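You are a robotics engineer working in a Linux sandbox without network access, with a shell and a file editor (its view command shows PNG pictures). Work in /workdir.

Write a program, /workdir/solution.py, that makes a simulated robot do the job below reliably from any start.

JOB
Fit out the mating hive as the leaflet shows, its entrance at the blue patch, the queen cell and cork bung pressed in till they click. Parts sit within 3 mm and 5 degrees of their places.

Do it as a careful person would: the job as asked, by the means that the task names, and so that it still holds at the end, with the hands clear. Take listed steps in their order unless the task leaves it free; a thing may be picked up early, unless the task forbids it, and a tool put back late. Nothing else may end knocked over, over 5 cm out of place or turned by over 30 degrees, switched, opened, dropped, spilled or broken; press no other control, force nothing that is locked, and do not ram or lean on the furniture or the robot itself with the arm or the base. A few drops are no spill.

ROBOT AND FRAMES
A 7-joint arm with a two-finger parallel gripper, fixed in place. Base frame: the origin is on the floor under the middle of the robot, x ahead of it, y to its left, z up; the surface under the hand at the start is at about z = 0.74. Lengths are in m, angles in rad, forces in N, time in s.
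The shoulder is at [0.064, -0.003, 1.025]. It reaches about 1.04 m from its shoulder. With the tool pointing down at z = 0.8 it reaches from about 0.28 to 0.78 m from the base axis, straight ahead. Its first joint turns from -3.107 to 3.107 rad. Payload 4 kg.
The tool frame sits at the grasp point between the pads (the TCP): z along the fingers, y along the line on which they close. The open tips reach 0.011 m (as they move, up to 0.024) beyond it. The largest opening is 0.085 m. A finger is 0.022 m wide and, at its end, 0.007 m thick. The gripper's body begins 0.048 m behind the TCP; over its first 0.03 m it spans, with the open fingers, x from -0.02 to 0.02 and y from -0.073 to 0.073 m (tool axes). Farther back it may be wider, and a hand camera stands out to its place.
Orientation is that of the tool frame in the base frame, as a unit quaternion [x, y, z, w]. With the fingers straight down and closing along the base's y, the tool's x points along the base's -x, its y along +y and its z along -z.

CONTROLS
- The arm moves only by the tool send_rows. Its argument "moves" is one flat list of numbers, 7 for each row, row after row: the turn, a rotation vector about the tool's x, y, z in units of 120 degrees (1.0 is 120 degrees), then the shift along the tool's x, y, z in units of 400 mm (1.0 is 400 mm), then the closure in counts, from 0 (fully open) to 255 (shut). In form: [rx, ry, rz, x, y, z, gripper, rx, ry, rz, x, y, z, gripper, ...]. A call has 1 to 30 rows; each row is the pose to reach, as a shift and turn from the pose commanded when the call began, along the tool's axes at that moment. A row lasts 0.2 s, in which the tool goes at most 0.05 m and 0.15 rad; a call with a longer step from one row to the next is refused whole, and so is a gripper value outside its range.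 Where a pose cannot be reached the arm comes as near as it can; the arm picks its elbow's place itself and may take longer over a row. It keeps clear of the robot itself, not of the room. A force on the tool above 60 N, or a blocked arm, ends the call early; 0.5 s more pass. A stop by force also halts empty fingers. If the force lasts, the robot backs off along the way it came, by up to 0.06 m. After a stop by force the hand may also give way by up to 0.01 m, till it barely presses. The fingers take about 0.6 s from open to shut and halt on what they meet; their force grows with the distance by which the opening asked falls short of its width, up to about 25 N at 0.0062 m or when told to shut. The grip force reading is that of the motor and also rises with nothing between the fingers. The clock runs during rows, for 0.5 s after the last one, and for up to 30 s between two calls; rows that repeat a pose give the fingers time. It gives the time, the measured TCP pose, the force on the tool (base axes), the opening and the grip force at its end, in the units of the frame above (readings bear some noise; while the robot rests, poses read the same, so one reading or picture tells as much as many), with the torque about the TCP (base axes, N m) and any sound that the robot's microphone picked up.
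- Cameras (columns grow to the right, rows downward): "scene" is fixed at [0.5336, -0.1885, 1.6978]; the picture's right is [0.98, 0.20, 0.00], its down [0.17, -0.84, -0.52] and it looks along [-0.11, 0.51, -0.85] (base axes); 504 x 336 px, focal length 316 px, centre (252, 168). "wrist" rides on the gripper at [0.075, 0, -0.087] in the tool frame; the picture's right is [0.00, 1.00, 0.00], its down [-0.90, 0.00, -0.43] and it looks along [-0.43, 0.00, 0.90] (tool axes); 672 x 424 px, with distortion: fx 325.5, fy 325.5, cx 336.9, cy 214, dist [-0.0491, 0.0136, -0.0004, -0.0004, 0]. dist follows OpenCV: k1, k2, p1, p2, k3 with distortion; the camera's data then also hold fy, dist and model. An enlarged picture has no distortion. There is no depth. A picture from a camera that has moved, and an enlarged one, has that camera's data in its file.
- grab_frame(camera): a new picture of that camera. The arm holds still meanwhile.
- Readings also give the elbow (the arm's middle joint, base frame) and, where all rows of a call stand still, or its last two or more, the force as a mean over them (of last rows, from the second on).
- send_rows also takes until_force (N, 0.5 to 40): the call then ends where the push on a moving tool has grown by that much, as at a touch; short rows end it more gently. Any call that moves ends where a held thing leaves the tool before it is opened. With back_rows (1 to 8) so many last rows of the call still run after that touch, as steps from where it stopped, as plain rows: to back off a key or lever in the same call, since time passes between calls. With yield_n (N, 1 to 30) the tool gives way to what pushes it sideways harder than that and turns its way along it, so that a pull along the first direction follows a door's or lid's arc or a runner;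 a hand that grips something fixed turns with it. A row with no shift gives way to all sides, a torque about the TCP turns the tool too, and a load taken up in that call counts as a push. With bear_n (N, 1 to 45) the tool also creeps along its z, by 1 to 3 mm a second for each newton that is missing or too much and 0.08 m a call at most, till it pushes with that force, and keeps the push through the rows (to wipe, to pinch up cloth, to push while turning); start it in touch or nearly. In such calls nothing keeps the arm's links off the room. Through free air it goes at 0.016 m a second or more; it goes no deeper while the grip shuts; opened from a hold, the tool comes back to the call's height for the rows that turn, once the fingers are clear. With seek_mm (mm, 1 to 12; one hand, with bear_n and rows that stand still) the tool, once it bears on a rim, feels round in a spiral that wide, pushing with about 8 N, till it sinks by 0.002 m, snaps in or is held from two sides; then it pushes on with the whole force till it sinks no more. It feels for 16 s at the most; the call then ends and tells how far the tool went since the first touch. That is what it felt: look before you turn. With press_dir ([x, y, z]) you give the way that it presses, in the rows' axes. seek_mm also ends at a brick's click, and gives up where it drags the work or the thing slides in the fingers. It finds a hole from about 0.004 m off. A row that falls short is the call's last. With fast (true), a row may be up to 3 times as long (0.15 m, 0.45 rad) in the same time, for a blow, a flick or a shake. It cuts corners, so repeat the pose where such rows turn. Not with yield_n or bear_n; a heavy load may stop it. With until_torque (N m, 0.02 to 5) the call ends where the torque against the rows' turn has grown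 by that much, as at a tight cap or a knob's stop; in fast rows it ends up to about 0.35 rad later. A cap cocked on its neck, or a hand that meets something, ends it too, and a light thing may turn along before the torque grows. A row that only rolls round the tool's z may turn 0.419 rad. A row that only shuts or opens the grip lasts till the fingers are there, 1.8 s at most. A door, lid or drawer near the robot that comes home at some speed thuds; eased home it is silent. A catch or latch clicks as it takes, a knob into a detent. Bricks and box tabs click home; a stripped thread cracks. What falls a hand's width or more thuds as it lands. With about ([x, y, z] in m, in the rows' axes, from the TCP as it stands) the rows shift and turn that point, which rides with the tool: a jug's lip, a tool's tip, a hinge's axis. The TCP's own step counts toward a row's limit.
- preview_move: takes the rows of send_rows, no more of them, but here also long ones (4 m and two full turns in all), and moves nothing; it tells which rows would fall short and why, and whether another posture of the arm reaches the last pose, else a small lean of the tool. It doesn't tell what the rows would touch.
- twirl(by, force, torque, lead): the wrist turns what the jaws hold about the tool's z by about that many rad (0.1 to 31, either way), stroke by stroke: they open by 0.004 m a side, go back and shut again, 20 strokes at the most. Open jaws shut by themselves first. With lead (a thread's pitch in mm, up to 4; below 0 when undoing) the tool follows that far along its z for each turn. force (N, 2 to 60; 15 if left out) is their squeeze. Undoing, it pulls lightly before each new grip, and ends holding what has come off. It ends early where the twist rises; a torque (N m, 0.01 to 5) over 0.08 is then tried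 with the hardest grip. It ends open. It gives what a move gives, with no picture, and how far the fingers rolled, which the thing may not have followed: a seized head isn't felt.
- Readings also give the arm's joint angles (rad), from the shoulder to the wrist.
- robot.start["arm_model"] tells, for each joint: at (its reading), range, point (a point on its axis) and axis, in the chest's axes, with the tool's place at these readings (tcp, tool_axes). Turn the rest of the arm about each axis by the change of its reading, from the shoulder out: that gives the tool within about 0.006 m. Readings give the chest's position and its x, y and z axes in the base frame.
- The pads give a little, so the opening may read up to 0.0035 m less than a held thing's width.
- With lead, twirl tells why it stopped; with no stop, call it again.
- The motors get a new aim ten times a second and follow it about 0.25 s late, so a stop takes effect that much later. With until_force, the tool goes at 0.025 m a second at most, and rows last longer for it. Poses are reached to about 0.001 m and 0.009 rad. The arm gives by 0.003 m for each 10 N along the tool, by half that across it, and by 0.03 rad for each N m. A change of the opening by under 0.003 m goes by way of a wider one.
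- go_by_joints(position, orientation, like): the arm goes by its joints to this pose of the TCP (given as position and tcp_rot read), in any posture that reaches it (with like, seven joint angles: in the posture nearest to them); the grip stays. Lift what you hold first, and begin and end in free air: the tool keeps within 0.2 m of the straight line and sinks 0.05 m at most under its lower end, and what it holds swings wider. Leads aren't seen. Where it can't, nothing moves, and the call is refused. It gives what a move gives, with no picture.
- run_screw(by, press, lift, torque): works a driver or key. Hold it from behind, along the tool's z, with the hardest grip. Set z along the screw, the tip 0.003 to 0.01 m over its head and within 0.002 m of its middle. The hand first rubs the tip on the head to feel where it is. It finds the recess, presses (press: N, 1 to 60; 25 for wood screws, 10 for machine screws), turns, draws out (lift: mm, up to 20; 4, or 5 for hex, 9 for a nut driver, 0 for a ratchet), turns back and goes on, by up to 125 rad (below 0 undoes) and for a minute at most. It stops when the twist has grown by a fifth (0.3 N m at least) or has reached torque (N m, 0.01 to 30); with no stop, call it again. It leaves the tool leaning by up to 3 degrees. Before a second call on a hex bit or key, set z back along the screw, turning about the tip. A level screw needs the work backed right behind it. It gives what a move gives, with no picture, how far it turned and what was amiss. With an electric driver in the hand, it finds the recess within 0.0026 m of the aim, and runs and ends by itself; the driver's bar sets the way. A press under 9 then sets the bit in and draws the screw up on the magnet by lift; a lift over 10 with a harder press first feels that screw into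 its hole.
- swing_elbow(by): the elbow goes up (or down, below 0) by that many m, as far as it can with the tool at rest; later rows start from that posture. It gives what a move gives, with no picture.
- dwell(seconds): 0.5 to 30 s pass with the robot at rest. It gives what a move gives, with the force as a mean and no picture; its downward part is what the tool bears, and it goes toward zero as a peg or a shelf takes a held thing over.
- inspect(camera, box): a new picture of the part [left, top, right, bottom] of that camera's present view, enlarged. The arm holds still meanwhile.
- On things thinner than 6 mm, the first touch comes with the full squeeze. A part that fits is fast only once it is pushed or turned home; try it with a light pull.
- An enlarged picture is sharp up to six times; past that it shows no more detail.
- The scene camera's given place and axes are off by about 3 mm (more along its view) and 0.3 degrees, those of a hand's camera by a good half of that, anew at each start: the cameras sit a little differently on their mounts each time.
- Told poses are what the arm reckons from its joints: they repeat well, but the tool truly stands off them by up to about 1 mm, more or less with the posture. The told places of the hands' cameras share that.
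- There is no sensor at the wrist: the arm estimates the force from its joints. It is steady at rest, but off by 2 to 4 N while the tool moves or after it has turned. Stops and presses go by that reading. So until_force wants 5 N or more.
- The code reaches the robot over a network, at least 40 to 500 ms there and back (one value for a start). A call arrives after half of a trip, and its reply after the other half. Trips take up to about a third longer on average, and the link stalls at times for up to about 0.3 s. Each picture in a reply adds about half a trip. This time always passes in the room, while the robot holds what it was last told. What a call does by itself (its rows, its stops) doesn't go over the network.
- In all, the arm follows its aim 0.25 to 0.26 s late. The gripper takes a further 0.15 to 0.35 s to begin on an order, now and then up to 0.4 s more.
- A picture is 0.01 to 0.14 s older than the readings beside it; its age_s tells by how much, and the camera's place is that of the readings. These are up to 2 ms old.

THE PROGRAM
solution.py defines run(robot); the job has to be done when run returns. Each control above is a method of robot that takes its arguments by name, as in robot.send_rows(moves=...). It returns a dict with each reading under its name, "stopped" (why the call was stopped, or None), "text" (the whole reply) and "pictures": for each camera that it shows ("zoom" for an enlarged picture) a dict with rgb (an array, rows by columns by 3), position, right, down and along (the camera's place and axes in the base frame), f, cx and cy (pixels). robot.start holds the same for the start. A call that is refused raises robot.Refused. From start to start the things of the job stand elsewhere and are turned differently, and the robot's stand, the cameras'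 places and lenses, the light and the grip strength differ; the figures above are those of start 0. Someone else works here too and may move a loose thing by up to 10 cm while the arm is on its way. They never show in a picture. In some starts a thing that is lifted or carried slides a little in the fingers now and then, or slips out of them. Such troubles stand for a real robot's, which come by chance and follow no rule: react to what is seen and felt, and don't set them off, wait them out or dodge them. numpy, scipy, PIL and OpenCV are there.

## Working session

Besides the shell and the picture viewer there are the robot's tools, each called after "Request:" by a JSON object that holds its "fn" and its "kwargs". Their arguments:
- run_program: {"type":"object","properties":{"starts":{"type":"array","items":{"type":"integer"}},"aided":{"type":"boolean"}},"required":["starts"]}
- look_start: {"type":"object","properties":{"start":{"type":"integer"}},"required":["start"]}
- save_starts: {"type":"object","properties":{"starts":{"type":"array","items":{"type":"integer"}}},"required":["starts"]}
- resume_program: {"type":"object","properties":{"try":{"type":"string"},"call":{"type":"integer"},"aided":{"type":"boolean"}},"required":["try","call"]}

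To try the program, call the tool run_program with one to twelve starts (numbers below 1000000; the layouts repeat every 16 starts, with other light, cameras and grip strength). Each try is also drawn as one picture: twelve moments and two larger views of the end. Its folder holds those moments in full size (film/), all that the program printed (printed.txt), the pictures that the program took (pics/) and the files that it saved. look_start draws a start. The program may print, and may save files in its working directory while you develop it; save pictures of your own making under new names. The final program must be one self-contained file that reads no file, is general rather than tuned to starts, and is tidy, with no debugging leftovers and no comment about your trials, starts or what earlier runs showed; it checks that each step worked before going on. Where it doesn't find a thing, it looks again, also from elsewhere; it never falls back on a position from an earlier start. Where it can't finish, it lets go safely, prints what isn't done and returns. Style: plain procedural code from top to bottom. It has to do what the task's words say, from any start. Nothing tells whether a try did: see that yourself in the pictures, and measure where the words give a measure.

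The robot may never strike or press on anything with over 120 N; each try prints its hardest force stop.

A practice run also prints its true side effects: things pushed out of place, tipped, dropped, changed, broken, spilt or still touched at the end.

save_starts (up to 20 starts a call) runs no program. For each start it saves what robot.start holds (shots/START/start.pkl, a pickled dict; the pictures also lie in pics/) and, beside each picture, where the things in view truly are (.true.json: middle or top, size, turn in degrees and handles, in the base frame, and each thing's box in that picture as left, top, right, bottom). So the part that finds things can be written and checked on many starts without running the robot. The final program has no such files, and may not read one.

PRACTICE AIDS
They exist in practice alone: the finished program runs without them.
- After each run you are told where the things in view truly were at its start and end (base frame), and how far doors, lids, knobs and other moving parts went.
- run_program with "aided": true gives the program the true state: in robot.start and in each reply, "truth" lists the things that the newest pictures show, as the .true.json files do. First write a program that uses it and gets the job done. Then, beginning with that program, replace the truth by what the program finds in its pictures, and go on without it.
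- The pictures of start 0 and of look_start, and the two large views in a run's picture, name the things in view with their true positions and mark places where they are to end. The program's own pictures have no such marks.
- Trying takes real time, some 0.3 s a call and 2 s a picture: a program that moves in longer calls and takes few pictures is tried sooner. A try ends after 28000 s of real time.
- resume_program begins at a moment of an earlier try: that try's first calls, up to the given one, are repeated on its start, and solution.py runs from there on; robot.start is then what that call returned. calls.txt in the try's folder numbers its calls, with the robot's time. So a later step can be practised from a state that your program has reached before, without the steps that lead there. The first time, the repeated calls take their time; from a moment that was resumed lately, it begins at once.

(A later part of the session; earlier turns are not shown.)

```bash
cd /workdir && wc dev/*.py && cat dev/mk.sh && cat dev/p1.py
```

```text
    18     39   1103 dev/e1.py
    34     68   1773 dev/e2.py
    36     72   2539 dev/e3.py
    32     64   2195 dev/e4.py
    33     74   1613 dev/e5.py
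    32     79   1719 dev/e6.py
    39    113   1993 dev/e7.py
    28    185   1833 dev/e8.py
    81    464   4590 dev/e9.py
    45    265   2608 dev/hooks.py
    45    124   2256 dev/lib0.py
   105    289   5971 dev/meas.py
    89    270   5515 dev/off.py
   380   2313  16857 dev/p1.py
   204   1381  11339 dev/p2.py
   215   1196  10091 dev/p3.py
   287   2147  16488 dev/p4.py
   189   1470  10258 dev/p5.py
   269   1554  13612 dev/p6.py
  2161  12167 114353 total
#!/bin/bash
cd /workdir; cat dev/p[0-9].py "$@" dev/hooks.py > solution.py; python3 -c "import solution"
"""Fit out the mating hive as its leaflet shows.

Every part has a small model (solids and edges).  The models are searched for
and fitted in the hand camera's pictures: on the table before a part is picked
up, in the fingers before it is put in, and in the hive afterwards.

Lengths are in mm and angles in degrees.  A pose is a 4 x 4 matrix.  A part's
own frame lies in the middle of its foot.  The hive's frame lies on the floor
board under the middle of the body, x toward the feeder, -y toward the entrance.
"""
import cv2
import numpy as np
from scipy.ndimage import gaussian_filter1d
from scipy.optimize import least_squares
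from scipy.spatial import ConvexHull
from scipy.spatial.transform import Rotation

# What is known about the robot and the things while the program runs.
state = {}


# ---------------------------------------------------------------- poses

def shift(x=0.0, y=0.0, z=0.0):
    pose = np.eye(4)
    pose[:3, 3] = x, y, z
    return pose


def turn(x=0.0, y=0.0, z=0.0):
    pose = np.eye(4)
    pose[:3, :3] = cv2.Rodrigues(np.radians([x, y, z]).astype(float))[0]
    return pose


def inverse(pose):
    return np.linalg.inv(pose)


def apply(pose, points):
    return np.asarray(points, float) @ pose[:3, :3].T + pose[:3, 3]


def rotation_of(pose):
    return Rotation.from_matrix(pose[:3, :3]).as_rotvec(degrees=True)


def length(vectors):
    return np.linalg.norm(vectors, axis=-1)


def unit(vectors):
    return np.asarray(vectors, float) / (length(vectors)[..., None] + 1e-12)


def heading(vector):
    return float(np.degrees(np.arctan2(vector[1], vector[0])))


def angle_between(a, b):
    return float(np.degrees(np.arccos(np.clip(unit(a) @ unit(b), -1, 1))))


def wrap(angle):
    return (angle + 180.0) % 360.0 - 180.0


def sin(angle):
    return np.sin(np.radians(angle))


def cos(angle):
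    return np.cos(np.radians(angle))


def blend(a, b, share):
    pose = a @ turn(*(rotation_of(inverse(a) @ b) * share))
    pose[:3, 3] += (b[:3, 3] - a[:3, 3]) * share
    return pose


UP = np.array([0.0, 0.0, 1.0])
DOWN = turn(x=180)
TABLE = 740.0
FLOOR_HEIGHT = 30.0
SHEET = shift(0, -26.8, 134) @ turn(x=62)  # the printed face in the leaflet's frame


# ---------------------------------------------------------------- shapes

def rectangle(x0, x1, y0, y1, z):
    return np.array([(x0, y0, z), (x1, y0, z), (x1, y1, z), (x0, y1, z)], float)


def centred(half_x, half_y, z, x=0.0, y=0.0):
    return rectangle(x - half_x, x + half_x, y - half_y, y + half_y, z)


def circle(radius, z, x=0.0, count=32):
    angles = np.linspace(0, 360, count, endpoint=False)
    return np.stack([x + radius * cos(angles), radius * sin(angles), np.full(count, z)], 1)


def outline(*rings):
    return [(a, b) for ring in rings for a, b in zip(ring, np.roll(ring, -1, 0))]


def cage(low, high):
    return outline(low, high) + list(zip(low, high))


def solid(*rings):
    """A convex solid: its corners and the planes of its faces."""
    corners = np.concatenate(rings)
    planes = np.unique(ConvexHull(corners).equations.round(5), axis=0)
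    return {"corners": corners, "planes": planes}


def depth_in(piece, points):
    """How deep the points lie in a solid; below 0 outside it."""
    return -(points @ piece["planes"][:, :3].T + piece["planes"][:, 3]).max(1)


def box(x0, x1, y0, y1, z0, z1):
    return solid(rectangle(x0, x1, y0, y1, z0), rectangle(x0, x1, y0, y1, z1))


def drum(radius, z0, z1):
    return solid(circle(radius, z0, count=16), circle(radius, z1, count=16))


def dotted(edges, spacing):
    """Points along edges, with the edges' directions."""
    points, ways = [np.zeros((0, 3))], [np.zeros((0, 3))]
    for a, b in np.array(edges, float).reshape(-1, 2, 3):
        count = max(1, int(length(b - a) / spacing))
        points.append(a + (b - a) * (np.arange(count)[:, None] + 0.5) / count)
        ways.append(np.tile(unit(b - a), (count, 1)))
    return np.concatenate(points), np.concatenate(ways)


def model(solids, edges=(), spacing=2.5, barrels=(), details=(), plain=False):
    """Barrels (radius, z0, z1) are round sides, whose outline depends on the eye.  Details show only from near.
    A plain thing has one colour all over, so the edges within its silhouette are faint."""
    corners = np.concatenate([piece["corners"] for piece in solids])
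    low, high = corners.min(0), corners.max(0)
    filling = np.random.default_rng(0).uniform(low, high, (1500, 3))
    inside = np.any([depth_in(piece, filling) > 0 for piece in solids], 0)
    return {"solids": solids, "dots": dotted(edges, spacing), "near dots": dotted([*edges, *details], spacing),
            "spacing": spacing, "barrels": barrels, "plain": plain, "corners": corners, "low": low, "high": high,
            "middle": (low + high) / 2, "size": length(high - low), "filling": filling[inside][:200]}


def floor_model():
    cleats = [box(x - 4, x + 4, -40, 40, 0, 10) for x in (-135, 135)]
    cleats += [box(x - 18, x + 18, y - 4, y + 4, 0, 10) for x in (-102, 102) for y in (-73, 73)]
    edges = outline(rectangle(-141, 141, -113, 79, 0), rectangle(-75, 5, -111, -86, 0), centred(51.1, 36.1, 0, x=-35))
    board = [box(-141, 141, -113, 79, -30, -6), box(-141, -86, -113, 79, -9, 0), box(16, 141, -113, 79, -9, 0),
             box(-141, 141, -113, -36, -9, 0), box(-141, 141, 36, 79, -9, 0)]
    return model(board + cleats, edges)


def grille_model():
    slots = [centred(1.87, 4.2, 4.4, x=5.92 * (i - 7.5), y=10.1 * (j - 2.5)) for i in range(16) for j in range(6)]
    return model([box(-50, 50, -35, 35, 0, 4), box(-20, 20, -4, 4, 3, 17)],
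                 outline(centred(50, 35, 4)) + outline(centred(18, 4, 16))[::2], details=outline(*slots[::5]))


def body_model():
    solids = [box(-130, -119, -68, 68, 0, 100), box(119, 130, -68, 68, 0, 100)]
    edges = cage(centred(130, 68, 0), centred(130, 68, 100)) + outline(centred(119, 62, 100))
    spacers = [(x - 6.8, x + 6.8) for x in (-82.5, -49.5, -16.5, 16.5)] + [(-119, -108.7), (42.7, 54.5), (61, 119)]
    for side in (-1, 1):
        solids += [box(-130, 130, 62 * side, 68 * side, 0, 100), box(-130, 130, 56 * side, 68 * side, 0, 88)]
        edges += [((-119, 56 * side, z), (119, 56 * side, z)) for z in (0, 88)]
        for x0, x1 in spacers:
            solids.append(box(x0, x1, 56 * side, 63 * side, 87, 97))
            edges += outline(rectangle(x0, x1, 56 * side, 62 * side, 96.5))[0:2]
            edges += [((x0, 56 * side, 96.5), (x0, 62 * side, 96.5))]
            edges += [((x, 56 * side, 88), (x, 56 * side, 96.5)) for x in (x0, x1)]
        for x0 in (51, 60.5):
            solids.append(box(x0, x0 + 4, 51 * side, 57 * side, 0, 86))
            edges += [((x, 51 * side, 0), (x, 51 * side, 83)) for x in (x0, x0 + 4)]
        solids.append(box(-35 + 22.7 * side, -35 + 28 * side, -78, -67, 0, 25))
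        solids.append(box(-35 + 17 * side, -35 + 28 * side, -78, -75, 0, 25))
        edges += outline(rectangle(-35 + 17 * side, -35 + 28 * side, -78, -75, 25))
        edges += [((119 * side, -56, 0), (119 * side, 56, 0))]
    return model(solids, edges, spacing=2.8)


def slab_model(half_x, half_y, height, bevel, spacing, plain=True):
    """An upright block with bevels round its top and its foot."""
    foot, top = centred(half_x - bevel, half_y - bevel, 0), centred(half_x - bevel, half_y - bevel, height)
    low, high = centred(half_x, half_y, bevel), centred(half_x, half_y, height - bevel)
    return model([solid(foot, low, high, top)], cage(low, high), spacing, details=outline(top), plain=plain)


def tub_model():
    solids = [box(-25, 25, -53, 53, 0, 3)]
    for side in (-1, 1):
        solids += [box(22 * side, 25 * side, -53, 53, 0, 92), box(-25, 25, 50 * side, 53 * side, 0, 92)]
    return model(solids, cage(centred(25, 53, 0), centred(25, 53, 92)) + cage(centred(22, 50, 3), centred(22, 50, 92)))


def frame_model():
    edges = cage(centred(9, 61, 70.6), centred(9, 61, 79.4)) + cage(centred(6, 50, 0), centred(6, 50, 70))
    edges += [((x, y, 6), (x, y, 70)) for x in (-6, 6) for y in (-42, 42)]
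    return model([box(-9, 9, -61, 61, 70.4, 79.6), box(-6, 6, -50, 50, 0, 80)], edges, spacing=2.0, plain=True)


def crown_model():
    edges = outline(centred(135, 73, 12), centred(10, 30, 26, x=10), circle(7.35, 12, x=-49.5), circle(13.2, 12, x=91))
    return model([box(-135, 135, -73, 73, 0, 12), box(0, 20, -30, 30, 10, 26)], edges)


def roof_model():
    edges = cage(centred(143, 81, 0), centred(143, 81, 42)) + outline(centred(60, 10, 58))
    return model([box(-143, 143, -81, 81, 0, 42), box(-60, 60, -10, 10, 40, 58)], edges)


def bung_model():
    return model([drum(17, 6, 19), drum(16, 8, 20), drum(12.5, 0, 8)],
                 outline(circle(17, 19), circle(17, 6), circle(11.5, 0)),
                 spacing=1.5, barrels=[(17, 6, 19)], details=outline(circle(16, 20)))


def cell_model():
    edges = outline(circle(12, 37), circle(12, 24), circle(7, 18, count=16),
                    circle(5, 16, count=16), circle(3, 0, count=12))
    return model([drum(12, 24, 37), drum(11, 26, 38), drum(7, 18, 28), drum(5, 5, 20), drum(3, 0, 7)], edges,
                 spacing=1.1, barrels=[(12, 24, 37), (7, 18, 24), (5, 5, 16)], details=outline(circle(11, 38)))


def leaflet_model():
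    return model([solid(centred(210, 96.5, 0), apply(SHEET, centred(210, 148.5, 0)))],
                 outline(apply(SHEET, centred(210, 148.5, 0))), spacing=8)


def block_model():
    """The block that is meant to hold the queen cell."""
    return model([box(-16, 16, -16, 16, 0, 27)], outline(centred(16, 16, 27), centred(7.5, 7.5, 27)), spacing=2.0)


def pads_model():
    """The pads of the wide open fingers, in the tool's frame."""
    edges = []
    for side in (-1, 1):
        edges += [((x, y * side, -26), (x, y * side, 6)) for x, y in ((11, 44.19), (11, 49.31), (-11, 42.64))]
        edges += [((-x, 42.64 * side, z), (x, 42.64 * side, z)) for x, z in ((6, 11), (10, -26.5))]
        edges += [((11, 44.5 * side, -26.5), (11, 49 * side, -26.5))]
    return model([box(-11, 11, 42.64 * side, 49.31 * side, -26.5, 11) for side in (-1, 1)], edges, spacing=1.0)


MODELS = {"floor": floor_model(), "grille": grille_model(), "body": body_model(),
          "gate": slab_model(22, 3, 52, 1, 1.0, False), "excluder": slab_model(2, 54.5, 96, 0.7, 2.0),
          "tub": tub_model(), "fondant": slab_model(18, 45, 80, 2.7, 2.0), "frame": frame_model(),
          "crown": crown_model(), "bung": bung_model(), "cell": cell_model(), "roof": roof_model(),
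          "leaflet": leaflet_model(), "block": block_model(), "pads": pads_model(),
          "rack": model([box(-25, 25, -68, 68, -8, 0), box(-11, 11, -58, 58, -2, 20)]),
          "stand": model([box(-27, 27, -8, 8, -5, 19)]),
          "robot": model([drum(62, 0, 400), box(-200, 130, -160, 160, -50, 10)])}


# How the frames and the excluder stand in their rack.
RACK = {**{f"frame {k + 1}": shift(40 * k - 80) for k in range(5)}, "excluder": shift(124.7) @ turn(y=3)}
MODELS["combs"] = model([solid(apply(pose, piece["corners"])) for name, pose in RACK.items()
                         for piece in MODELS[name.split()[0]]["solids"]],
                        outline(*(centred(9, 61, 80, x=40 * k - 80) for k in range(5)), centred(2, 54.5, 96, x=129.7)))

# Ranges of hue, saturation and brightness.
COLOURS = {"floor": ((16, 33), (0.36, 0.8), (0.2, 1)), "grille": ((0, 360), (0, 0.4), (0, 0.36)),
           "body": ((29, 56), (0.42, 1), (0.15, 1)), "gate": ((200, 240), (0.28, 1), (0.15, 1)),
           "excluder": ((10, 34), (0.42, 1), (0.15, 1)), "tub": ((0, 360), (0, 0.27), (0.33, 1)),
           "fondant": ((-50, 34), (0, 0.47), (0.45, 1)), "frame": ((27, 54), (0.17, 0.9), (0.2, 1)),
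           "crown": ((27, 53), (0.17, 0.66), (0.25, 1)), "bung": ((24, 43), (0.3, 0.73), (0.22, 1)),
           "cell": ((75, 155), (0.33, 1), (0.08, 1)), "roof": ((72, 158), (0.18, 0.6), (0.15, 1)),
           "combs": ((20, 54), (0.17, 0.9), (0.2, 1)), "block": ((12, 34), (0.4, 1), (0.08, 1))}


def kind_of(name):
    return name.split()[0]


def model_of(name):
    return MODELS[kind_of(name)]


def corners_of(name, pose):
    return apply(pose, model_of(name)["corners"])


def middle_of(name, pose):
    return apply(pose, model_of(name)["middle"])


def resting(name, attitude, height):
    """The pose in which a thing with that attitude rests at a height, with its middle over the origin."""
    x, y, _ = middle_of(name, attitude)
    return shift(-x, -y, height - corners_of(name, attitude)[:, 2].min()) @ attitude


def tip_reach(opening):
    """How far the finger tips stand beyond the TCP."""
    return -32.6 + np.sqrt(57.15 ** 2 - (opening / 2 - 4.9) ** 2)


def hand_model(opening):
    """The gripper with camera and wrist in the tool's frame; 'skin' are points on it."""
    opening = int(round(opening))
    hands = state.setdefault("hands", {})
    if opening not in hands:
        pad, tip = opening / 2, tip_reach(opening)
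        swing = 33 - np.degrees(np.arcsin((pad - 5.2) / 57.3))
        knuckle, knuckle_z = 30.6 + 31.8 * cos(swing), -83.5 + 31.8 * sin(swing)
        pieces = [(circle(30, -62, count=12) * (0.7, 1.3, 1), circle(40, -85, count=12), 12),
                  (centred(20, 20, -48), centred(20, 38, -70), 10),
                  (circle(40, -85, count=12), circle(48, -150, count=12), 20),
                  (circle(48, -150, count=12), circle(55, -350, count=12), 30),
                  (rectangle(58, 94, -22, 22, -78), rectangle(58, 106, -22, 22, -120), 12),
                  (rectangle(40, 76, -47, 47, -125), rectangle(40, 76, -47, 47, -170), 20),
                  (rectangle(-60, -35, -25, 25, -87), rectangle(-60, -35, -25, 25, -135), 14)]
        for side in (-1, 1):
            for half, (a0, a1, za), (b0, b1, zb), spacing in (
                    (11, (pad, pad + 7, tip), (pad, pad + 7, tip - 38), 3),
                    (7, (pad + 6, pad + 11.5, tip - 6), (pad + 6, pad + 14, tip - 11), 3),
                    (7, (pad + 6, pad + 14, tip - 11), (pad + 6, pad + 15, tip - 38), 5),
                    (14, (pad + 2, pad + 16, tip - 36), (pad + 2, pad + 33, tip - 56), 7),
                    (19.5, (pad + 2, pad + 14, tip - 39), (7, 19, -77), 7),
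                    (14, (pad + 18, pad + 32, tip - 50), (knuckle - 7, knuckle + 6.5, knuckle_z + 2), 7),
                    (14, (35, knuckle + 6.5, knuckle_z + 2), (35, knuckle + 5, knuckle_z - 7), 9)):
                pieces.append((rectangle(-half, half, a0 * side, a1 * side, za),
                               rectangle(-half, half, b0 * side, b1 * side, zb), spacing))
        hands[opening] = model([solid(a, b) for a, b, _ in pieces])
        hands[opening]["fingers"] = model(hands[opening]["solids"][7:])
        hands[opening]["skin"] = np.concatenate(
            [hands[opening]["corners"]] + [dotted(cage(a, b), spacing)[0] for a, b, spacing in pieces])
    return hands[opening]


def skin_of(name):
    """Points on the box round a part."""
    (x0, y0, z0), (x1, y1, z1) = model_of(name)["low"], model_of(name)["high"]
    low, high = rectangle(x0, x1, y0, y1, z0), rectangle(x0, x1, y0, y1, z1)
    ribs = [((x, y0, z0), (x, y1, z0)) for x in np.arange(x0, x1, 25)]
    return np.concatenate([low, high, dotted(cage(low, high) + ribs, 10)[0]])


def clearance(points, skip=(), enough=25.0):
    """The least distance from the points to the known things, up to enough."""
    least = enough
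    for name, pose in state["places"].items():
        if name in skip:
            continue
        shape = model_of(name)
        local = apply(inverse(pose), points)
        local = local[((local > shape["low"] - least) & (local < shape["high"] + least)).all(1)]
        for piece in shape["solids"] if len(local) else ():
            least = min(least, -depth_in(piece, local).max())
    return least


def hidden(eye, points, screens):
    """Which points lie behind one of the screens, given as (model, pose, growth)."""
    behind = np.zeros(len(points), bool)
    for shape, pose, growth in screens:
        back = inverse(pose)
        local, origin = apply(back, points), apply(back, eye)
        ways = origin - local + 1e-9
        near, far = (shape["low"] - 2 - local) / ways, (shape["high"] + 2 - local) / ways
        chosen = np.flatnonzero(np.maximum(np.minimum(near, far).max(1), 0) < np.maximum(near, far).min(1))
        for piece in shape["solids"] if len(chosen) else ():
            normals, offsets = piece["planes"][:, :3], piece["planes"][:, 3] - growth
            rate = ways[chosen] @ normals.T + 1e-12
            crossing = -(local[chosen] @ normals.T + offsets) / rate
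            enters = np.where(rate < 0, crossing, 0).max(1).clip(0)
            leaves = np.where(rate > 0, crossing, 1).min(1).clip(None, 1)
            behind[chosen[enters < leaves]] = True
    return behind
```

```bash
cd /workdir && cat dev/p2.py dev/p3.py
```

```text
# ---------------------------------------------------------------- pictures

MOUNT = shift(75, 0, -87) @ turn(y=-25.5) @ turn(z=90)


def view_of(picture):
    """A picture without distortion, with the pose that its camera is told to have."""
    rgb, focal = np.ascontiguousarray(picture["rgb"]), picture["f"]
    centre = np.array([picture["cx"], picture["cy"]]) - 0.5
    if picture.get("dist") is not None:
        lens = np.array([[focal, 0, centre[0]], [0, focal, centre[1]], [0, 0, 1]])
        rgb = cv2.undistort(rgb, lens, np.array(picture["dist"], float))
    told = shift(*(np.array(picture["position"]) * 1000))
    told[:3, :3] = Rotation.from_matrix(np.array([picture["right"], picture["down"], picture["along"]]).T).as_matrix()
    smooth = cv2.GaussianBlur(rgb.astype(np.float32), (0, 0), 0.8)
    return {"rgb": smooth, "focal": focal, "centre": centre, "size": np.array(rgb.shape[1::-1]),
            "camera": told, "screens": []}


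def project(view, points):
    local = apply(inverse(view["camera"]), points)
    depth = np.maximum(local[..., 2], 1.0)
    return local[..., :2] / depth[..., None] * view["focal"] + view["centre"], depth


def in_frame(view, pixels, border=4):
    return ((pixels > border) & (pixels < view["size"] - 1 - border)).all(-1)


def sample(image, pixels):
    pixels = pixels.astype(np.float32)
    return cv2.remap(image, pixels[..., 0], pixels[..., 1], cv2.INTER_LINEAR, borderMode=cv2.BORDER_REPLICATE)


def snap(points=None, margin=12.0):
    """A picture from the hand, enlarged round the given points."""
    lens = dict(state["lens"], camera=state["tool"] @ state["mount"])
    size, half, middle = lens["size"], lens["size"] / 2, lens["size"] / 2
    if points is not None:
        pixels, depth = project(lens, points)
        spare = (margin * lens["focal"] / depth)[:, None]
        low, high = (pixels - spare).min(0).clip(0, size), (pixels + spare).max(0).clip(0, size)
        half = size / 2 * np.clip(((high - low) / size).max(), 0.22, 1.0)
        middle = np.clip((low + high) / 2, half, size - half)
    corners = [int(round(value)) for value in (*(middle - half), *(middle + half))]
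    take_readings(state["robot"].dwell(seconds=0.5))
    view = view_of(state["robot"].inspect(camera="wrist", box=corners)["pictures"]["zoom"])
    state["tool"][:3, :3] = (view["camera"] @ inverse(MOUNT))[:3, :3]
    view["tool"] = state["tool"]
    view["camera"] = view["tool"] @ state["mount"]
    view["screens"] = [(hand_model(state["opening"])["fingers"], view["tool"], 1.0)]
    return view


def screens_for(name):
    return [(model_of(other), pose, -0.4) for other, pose in state["places"].items() if other != name]


def visible_dots(name, pose, view, screens):
    """The points on a thing's edges that the view shows, the edges' directions, and how clearly they should show."""
    shape, eye = model_of(name), view["camera"][:3, 3]
    local_eye = apply(inverse(pose), eye)
    points, ways = shape["near dots" if view["focal"] > 2 * length(local_eye - shape["middle"]) else "dots"]
    for radius, z0, z1 in shape["barrels"]:
        if length(local_eye[:2]) > 2 * radius:
            spread = np.degrees(np.arccos(radius / length(local_eye[:2])))
            sides = [[(radius * cos(a), radius * sin(a), z) for z in (z0, z1)]
                     for a in (heading(local_eye) - spread, heading(local_eye) + spread)]
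            more = dotted(sides, shape["spacing"])
            points, ways = np.concatenate([points, more[0]]), np.concatenate([ways, more[1]])
    points, ways = apply(pose, points), ways @ pose[:3, :3].T
    keep = in_frame(view, project(view, points)[0]) & (length(np.cross(ways, unit(points - eye))) > 0.1)
    points, ways = points[keep], ways[keep]
    keep = ~hidden(eye, points, [(shape, pose, -0.4)] + view["screens"] + screens)
    points, ways, weights = points[keep], ways[keep], np.ones(keep.sum())
    if shape["plain"]:
        aside = 0.5 * unit(np.cross(ways, points - eye))
        beyond = eye + 4 * (np.r_[points + aside, points - aside] - eye)
        left, right = hidden(eye, beyond, [(shape, pose, 0.0)]).reshape(2, -1)
        weights[left & right] = 0.35
        ways[right] *= -1
    return points, ways, weights


def edge_profiles(name, view, points, ways, weights, pivot, spread, reach):
    """Look for edges across each model edge, and tell how the pose moves it."""
    pixels, depth = project(view, points)
    step = project(view, points + 0.1 * ways)[0] - pixels
    along = unit(step)
    across = along[:, ::-1] * (1, -1)
    rays = (pixels - view["centre"]) / view["focal"]
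    pull = np.c_[across, -(across * rays).sum(1)] * (view["focal"] / depth)[:, None] @ view["camera"][:3, :3].T
    twist = np.cross(points - pivot[:3, 3], pull) * np.pi / 180
    slopes = np.c_[pull @ pivot[:3, :3], twist @ pivot[:3, :3]] * spread
    half = int(np.clip(reach * np.percentile(length(slopes), 90) + 6, 6, 90))
    offsets = np.arange(-half - 2, half + 3, dtype=float)
    lines = pixels[:, None] + across[:, None] * offsets[None, :, None]
    strip = sum(sample(view["rgb"], lines + along[:, None] * k) for k in (-3, -1.5, 0, 1.5, 3)) / 5
    rise = length(strip[:, 2:] - strip[:, :-2])
    left, here, right = rise[:, :-2], rise[:, 1:-1], rise[:, 2:]
    faint = 2.0 + 0.02 * strip[:, 2:-2].mean(2) + 1.2 * np.median(rise)
    strength = here ** 2 / (here ** 2 + faint ** 2) * ((here > left) & (here >= right)) * in_frame(view, lines[:, 2:-2], 2)
    if model_of(name)["plain"]:
        strength *= 0.35 + 0.65 * coloured(name, sample(view["rgb"], lines[:, 2:-2] + 3 * across[:, None]))
    exact = offsets[2:-2] + (0.5 * (left - right) / np.minimum(left - 2 * here + right, -1e-6)).clip(-0.5, 0.5)
    return {"slopes": slopes, "strength": strength, "exact": exact, "half": half,
            "scale": np.median(length(pull)), "share": weights * (length(step) * 10 / length(pull)).clip(0.3, 1)}


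def balance(profiles):
    """Give more weight to the few edges that alone tell of some move, such as the ends of a thin part."""
    slopes = np.concatenate([found["slopes"] / found["scale"] for found in profiles])
    shares = np.concatenate([found["share"] for found in profiles])
    doubt = np.linalg.inv(slopes.T * shares @ slopes + 5 * np.eye(6))
    usual = np.average((slopes @ doubt * slopes).sum(1), weights=shares)
    for found in profiles:
        slopes = found["slopes"] / found["scale"]
        found["share"] *= ((slopes @ doubt * slopes).sum(1) / usual).clip(0.3, 12)


def pull_to_edges(profiles, moves, home, blurs, trust):
    """Let trial moves of a pose slide to the nearest edges; gives moves, scores and the best one's firmness."""
    for blur in blurs:
        tables = []
        for found in profiles:
            sigma = max(0.7, blur * found["scale"])
            weight = gaussian_filter1d(found["strength"], sigma, axis=1, mode="constant")
            target = gaussian_filter1d(found["strength"] * found["exact"], sigma, axis=1, mode="constant")
            tables.append((sigma, weight * sigma * 2.507, target / (weight + 1e-9)))
        for _ in range(3):
            firmness = np.tile(np.eye(6), (len(moves), 1, 1))
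            drift = np.tile(home, (len(moves), 1))
            matched = np.zeros(len(moves))
            for found, (sigma, weight, target) in zip(profiles, tables):
                slopes, rows = found["slopes"], np.arange(len(found["slopes"]))
                columns = np.rint(moves @ slopes.T + found["half"]).astype(int).clip(0, 2 * found["half"])
                near = weight[rows, columns]
                matched += near.clip(0, 1) @ found["share"]
                near = near / (near + 0.3) * found["share"] * trust / sigma ** 2
                firmness += (near @ (slopes[:, :, None] * slopes[:, None]).reshape(-1, 36)).reshape(-1, 6, 6)
                drift += (near * target[rows, columns]) @ slopes
            moves = np.linalg.solve(firmness, drift[..., None])[..., 0]
    best = np.argmax(matched * trust * 3 - 0.5 * ((moves - home) ** 2).sum(1))
    return moves[best], matched[best] / sum(found["share"].sum() for found in profiles), firmness[best]


def fit(name, pose, views, spread, pivot=None, screens=None):
    """Fit a thing's edges to the views.

    spread is how far the pose may be off: along and about the axes of the pivot.
    Gives the pose, the share of its edges that were found, and its firmness.
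    """
    spread = np.maximum(np.array(spread, float), 1e-3)
    shape = model_of(name)
    pivot = shift(*apply(pose, shape["middle"])) if pivot is None else pivot
    screens = screens_for(name) if screens is None else screens
    trust = shape["spacing"] / 20
    widest = max(spread[:3].max(), np.radians(spread[3:].max()) * shape["size"] / 2)
    starts = np.random.default_rng(0).normal(size=(80, 6)) * np.linspace(0, 1.6, 80)[:, None] ** 0.5
    total, support, firmness = np.zeros(6), 0.0, np.eye(6)
    for moves, reach, first_blur in ((starts, 3.0, 0.3 * widest), (0.15 * starts[::4], 0.6, 0.05 * widest),
                                     (starts[:1], 0.1, 0.0)):
        dots = [(view, *visible_dots(name, pose, view, screens)) for view in views]
        profiles = [edge_profiles(name, *seen, pivot, spread, reach) for seen in dots if len(seen[1]) > 5]
        if not profiles:
            return pose, 0.0, firmness
        if shape["plain"]:
            balance(profiles)
        blurs = [first_blur * 0.6 ** k for k in range(8) if first_blur * 0.6 ** k > 0.3] + [0.25]
        move, support, firmness = pull_to_edges(profiles, moves, -total, blurs, trust)
        total = total + move
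        moved = pivot @ shift(*(move * spread)[:3]) @ turn(*(move * spread)[3:])
        pose, pivot = moved @ inverse(pivot) @ pose, moved
    return pose, support, firmness / np.outer(spread, spread)


def solve_mount(views, hive):
    """The camera's true place on the hand and the hive's pose, from views of the pads and the floor board."""
    on_hand = [dict(view, camera=MOUNT, screens=[]) for view in views]
    pose, _, firmness = fit("pads", np.eye(4), on_hand, (2, 2, 3, 0.4, 0.4, 0.4), screens=[])
    sightings = [("pads", np.eye(4), inverse(MOUNT) @ pose, np.linalg.inv(firmness))]
    for view in views:
        pose, support, firmness = fit("floor", hive, [view], (5, 5, 5, 1, 1, 1))
        if support > 0.5:
            doubt = np.linalg.inv(firmness) + np.diag([0.25, 0.25, 0.3, 0.15, 0.15, 0.05]) ** 2
            sightings.append(("floor", view["tool"], inverse(view["camera"]) @ pose, doubt))

    def poses(values):
        return MOUNT @ shift(*values[:3]) @ turn(*values[3:6]), shift(*values[6:9]) @ turn(z=values[9])

    def misfit(values):
        mount, floor = poses(values)
        errors = [values[:6] / (2, 2, 3, 0.15, 0.15, 0.15)]
        for name, tool, seen, doubt in sightings:
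            middle = shift(*MODELS[name]["middle"])
            found, wanted = tool @ mount @ seen @ middle, floor @ middle if name == "floor" else middle
            error = np.r_[found[:3, 3] - wanted[:3, 3], rotation_of(found @ inverse(wanted))]
            errors.append(np.linalg.solve(np.linalg.cholesky(doubt), error))
        return np.concatenate(errors)

    first = np.r_[np.zeros(6), hive[:3, 3], heading(hive[:3, 0])]
    return poses(least_squares(misfit, first, loss="soft_l1", f_scale=2).x)


# ---------------------------------------------------------------- moving the arm

SHOULDER = np.array([60.0, 0.0, 1025.0])
UPPER_ARM, FOREARM, HAND = 421.0, 314.5, 309.5


def take_readings(reply):
    tool = shift(*(np.array(reply["position"]) * 1000))
    tool[:3, :3] = Rotation.from_quat(reply["tcp_rot"]).as_matrix()
    state.update(tool=tool, opening=reply["opening"] * 1000, joints=reply["joint angles"],
                 force=np.array(reply["wrist_force"]), reply=reply)
    if any(line.startswith("heard") and ("snap" in line or "click" in line) for line in reply["text"].splitlines()):
        state["clicked"] = True


def posture(pose):
    """Joint angles for a pose with the elbow up, or None out of reach."""
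    wrist = pose[:3, 3] - HAND * pose[:3, 2] - SHOULDER
    span = length(wrist)
    if not 250 < span < 726 or length(wrist[:2]) < 150:
        return None
    rise = 90 - angle_between(wrist, UP)
    shoulder = 90 - rise - np.degrees(np.arccos((UPPER_ARM ** 2 + span ** 2 - FOREARM ** 2) / (2 * UPPER_ARM * span)))
    elbow = np.degrees(np.arccos((span ** 2 - UPPER_ARM ** 2 - FOREARM ** 2) / (2 * UPPER_ARM * FOREARM)))
    local = turn(y=-shoulder - elbow) @ turn(z=-heading(wrist)) @ pose
    twist, bend = -heading(local[:3, 2]), angle_between(local[:3, 2], UP)
    if bend > 113:
        return None
    if abs(twist) > 105:
        twist, bend = wrap(twist + 180), -bend
    roll = wrap(180 + twist - heading((turn(y=-bend) @ turn(z=twist) @ local)[:3, 0]))
    return np.array([heading(wrist), shoulder, 0, elbow, twist, bend, roll - twist])


def polar(pose):
    """A pose as bearing, radius, height, roll, and lean across and along the radius."""
    spoke = pose[:3, 3] - SHOULDER
    local = turn(z=-heading(spoke)) @ pose
    lean = unit(np.cross(-UP, local[:3, 2])) * angle_between(-UP, local[:3, 2])
    roll = heading((turn(*-lean) @ local)[:3, 0])
    return np.array([heading(spoke), length(spoke[:2]), pose[2, 3], roll, lean[0], lean[1]])


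def from_polar(values):
    bearing, radius, height, roll, lean_x, lean_y = values
    return (shift(*SHOULDER[:2]) @ turn(z=bearing) @ shift(radius, 0, height)
            @ turn(lean_x, lean_y) @ turn(z=roll) @ DOWN)


def send(poses, **options):
    """Send the tool through the poses.  Gives why it stopped early, or None."""
    for first in range(0, len(poses), 30):
        batch, moves = poses[first:first + 30], []
        for pose in batch:
            step = inverse(state["aim"]) @ pose
            moves += [*(rotation_of(step) / 120), *(step[:3, 3] / 400), state["closure"]]
        take_readings(state["robot"].send_rows(moves=[float(value) for value in moves], **options))
        if state["reply"]["stopped"]:
            line = [blend(a, b, share) for a, b in zip([state["aim"]] + batch, batch) for share in np.linspace(0, 1, 60)]
            nearest = min(line, key=lambda pose: pose_gap(pose, state["tool"]))
            state["aim"] = nearest if pose_gap(nearest, state["tool"]) < 3 else state["tool"]
            return state["reply"]["stopped"]
        state["aim"] = batch[-1]
    return None


def pose_gap(a, b):
    """How far apart two poses are; a degree counts as 2 mm."""
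    return float(np.hypot(length(a[:3, 3] - b[:3, 3]), 2 * length(rotation_of(inverse(a) @ b))))


def paced(path, stride):
    """Rows along a path that start and end gently."""
    cost = np.cumsum([0] + [max(length(a[:3, 3] - b[:3, 3]) / stride, length(rotation_of(inverse(a) @ b)) / 7.5, 1e-6)
                            for a, b in zip(path, path[1:])])
    count = 1
    while True:
        speeds = np.minimum(np.minimum(np.arange(count) + 1, count - np.arange(count)) / 3, 1)
        if speeds.sum() >= cost[-1]:
            break
        count += 1
    marks = np.interp(np.cumsum(speeds) / speeds.sum() * cost[-1], cost, np.arange(len(path)))
    legs = np.minimum(marks.astype(int), len(path) - 2)
    return [blend(path[leg], path[leg + 1], mark - leg) for leg, mark in zip(legs, marks)]


def move(pose, stride=25.0, rest=0, **options):
    """Go straight to a pose."""
    return send(paced([state["aim"], pose], stride) + [pose] * rest, **options)


def feel(pose, force=7.0, stride=4.0):
    """Go slowly toward a pose till something pushes back."""
    count = int(np.ceil(pose_gap(state["aim"], pose) / stride + 1e-6))
    return send([blend(state["aim"], pose, (k + 1) / count) for k in range(count)], until_force=force)


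def grip(opening):
    state["closure"] = float(np.clip(255 * (1 - opening / 85), 0, 255))
    send([state["aim"]] * 2)


def moving_skin():
    """Points on the hand and on what it holds, in the tool's frame."""
    skin = hand_model(max(state["opening"], 85 * (1 - state["closure"] / 255)))["skin"][::3]
    if state["held"]:
        name, in_hand = state["held"]
        skin = np.concatenate([skin, apply(in_hand, skin_of(name))])
    return skin


def free_air(points, margin):
    return points[:, 2].min() >= TABLE + min(margin, 15) and clearance(points, enough=margin) >= margin


def route(goal):
    """A free way to the goal, as two paths: up and round the robot with the hand fairly upright, and down."""
    start, end, skin = polar(state["aim"]), polar(goal), moving_skin()
    roll = np.degrees(state["joints"][4] + state["joints"][6])
    start[3] = roll + wrap(start[3] - roll)
    if abs(start[3] + wrap(end[3] - start[3])) < 195:
        end[3] = start[3] + wrap(end[3] - start[3])
    for margin in (15, 8, 3) if state["held"] else (30, 15, 8, 3):
        for lift in (0, 20, 45, 70, 100, 140, 190, 250):
            for radius in (900, 600, 500, 420):
                corners = np.array([start, start, start, end, end, end])
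                corners[1:5, 2] = max(start[2], end[2]) + lift
                corners[2:4, 1] = corners[2:4, 1].clip(None, radius)
                if length((start - end)[[0, 4, 5]]) > 15:
                    corners[2:4, 4:] *= 16 / np.maximum(length(corners[2:4, 4:]), 16)[:, None]
                for k in (1, 4):
                    while posture(from_polar(corners[k])) is None and corners[k, 2] > corners[0 if k == 1 else 5, 2]:
                        corners[k, 2] -= 10
                legs = []
                for a, b in zip(corners, corners[1:]):
                    count = int((np.abs(b - a) / (2.5, 20, 20, 6, 5, 5)).max()) + 2
                    legs.append([from_polar(values) for values in np.linspace(a, b, count)])
                    if 1 < len(legs) < 5 and not all(posture(pose) is not None and free_air(apply(pose, skin), margin)
                                                     for pose in legs[-1]):
                        break
                else:
                    return [sum(legs[:4], []), legs[4]]
    return None


def go_by_joints(pose):
    """Let the arm find a fresh posture with the elbow up."""
    like = np.radians(posture(pose)).clip(-2.9, 2.9)
    try:
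        take_readings(state["robot"].go_by_joints(
            position=(pose[:3, 3] / 1000).tolist(), like=like.tolist(),
            orientation=Rotation.from_matrix(pose[:3, :3]).as_quat().tolist()))
    except state["robot"].Refused:
        return False
    state["aim"] = state["tool"] if state["reply"]["stopped"] else pose
    return not state["reply"]["stopped"]


def unwind():
    """Rise well above all things, and let the arm find a fresh posture there with the elbow up."""
    bearing, _, _, roll, _, _ = polar(state["aim"])
    high, fresh = (from_polar((bearing, 430, 1180 if state["held"] else 1130, turned, 0, 0)) for turned in (roll, 0))
    send(paced(sum(route(high) or [[state["aim"]] * 2], []), 30.0))
    dbg('UNWIND', np.degrees(state["joints"]).round())
    state["aim"] = state["tool"]
    if state["tool"][2, 3] > high[2, 3] - 50:
        go_by_joints(fresh)


def travel(goal, opening=None):
    """Go to a pose through free air, and tell whether the tool got there."""
    if opening is not None:
        state["closure"] = 255 * (1 - opening / 85)
    stride = 30.0 if state["held"] else 45.0
    for attempt in range(4):
        joints = np.abs(np.degrees(state["joints"]))
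        straight = pose_gap(shift(z=goal[2, 3] - state["aim"][2, 3]) @ state["aim"], goal) < 12
        if attempt == 2 or attempt < 2 and not straight and (joints[4] > 125 or joints[2] > 60):
            unwind()
            straight = False
        paths = [[state["aim"], goal]] if straight else route(goal)
        if paths is None:
            return False
        for path in paths if pose_gap(paths[0][-1], goal) > 5 else [sum(paths, [])]:
            if send(paced(path, stride) + path[-1:] * 2):
                return False
            if pose_gap(state["tool"], path[-1]) > 8:
                break
        if abs(np.degrees(state["joints"][2])) > 25 and abs(np.degrees(state["joints"][6])) < 135:
            take_readings(state["robot"].swing_elbow(by=0.4))
            dbg('  elbow', np.degrees(state["joints"]).round(), brief(inverse(goal) @ state["tool"]))
        if pose_gap(state["tool"], goal) < 2:
            return True
        state["aim"] = state["tool"]
    return False


def viewpoint(target, distance, direction=UP, aim=10.0):
    """A tool pose from which the camera sees the target from about the given direction."""
    inward = unit(np.r_[SHOULDER[:2] - target[:2], 0])
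    roll_now, choices = polar(state["aim"])[3], []
    for slant in (0, 0.15, -0.15, 0.3, -0.3, 0.5, 0.8):
        ray = -unit(unit(direction) + slant * inward)
        lean = turn(*(unit(np.cross(-UP, ray)) * angle_between(-UP, ray)))
        for roll in range(-120, 121, 15):
            camera = shift(*(target - distance * ray)) @ lean @ turn(z=heading(-inward) + roll - 90) @ DOWN @ turn(x=-aim)
            pose = camera @ inverse(state["mount"])
            if posture(pose) is not None:
                choices.append((200 * abs(slant) + 0.1 * abs(roll - roll_now) + angle_between(pose[:3, 2], -UP), pose))
    for _, pose in sorted(choices, key=lambda choice: choice[0]):
        if clearance(apply(pose, hand_model(85)["skin"][::3])) > 20:
            return pose
    return None
```

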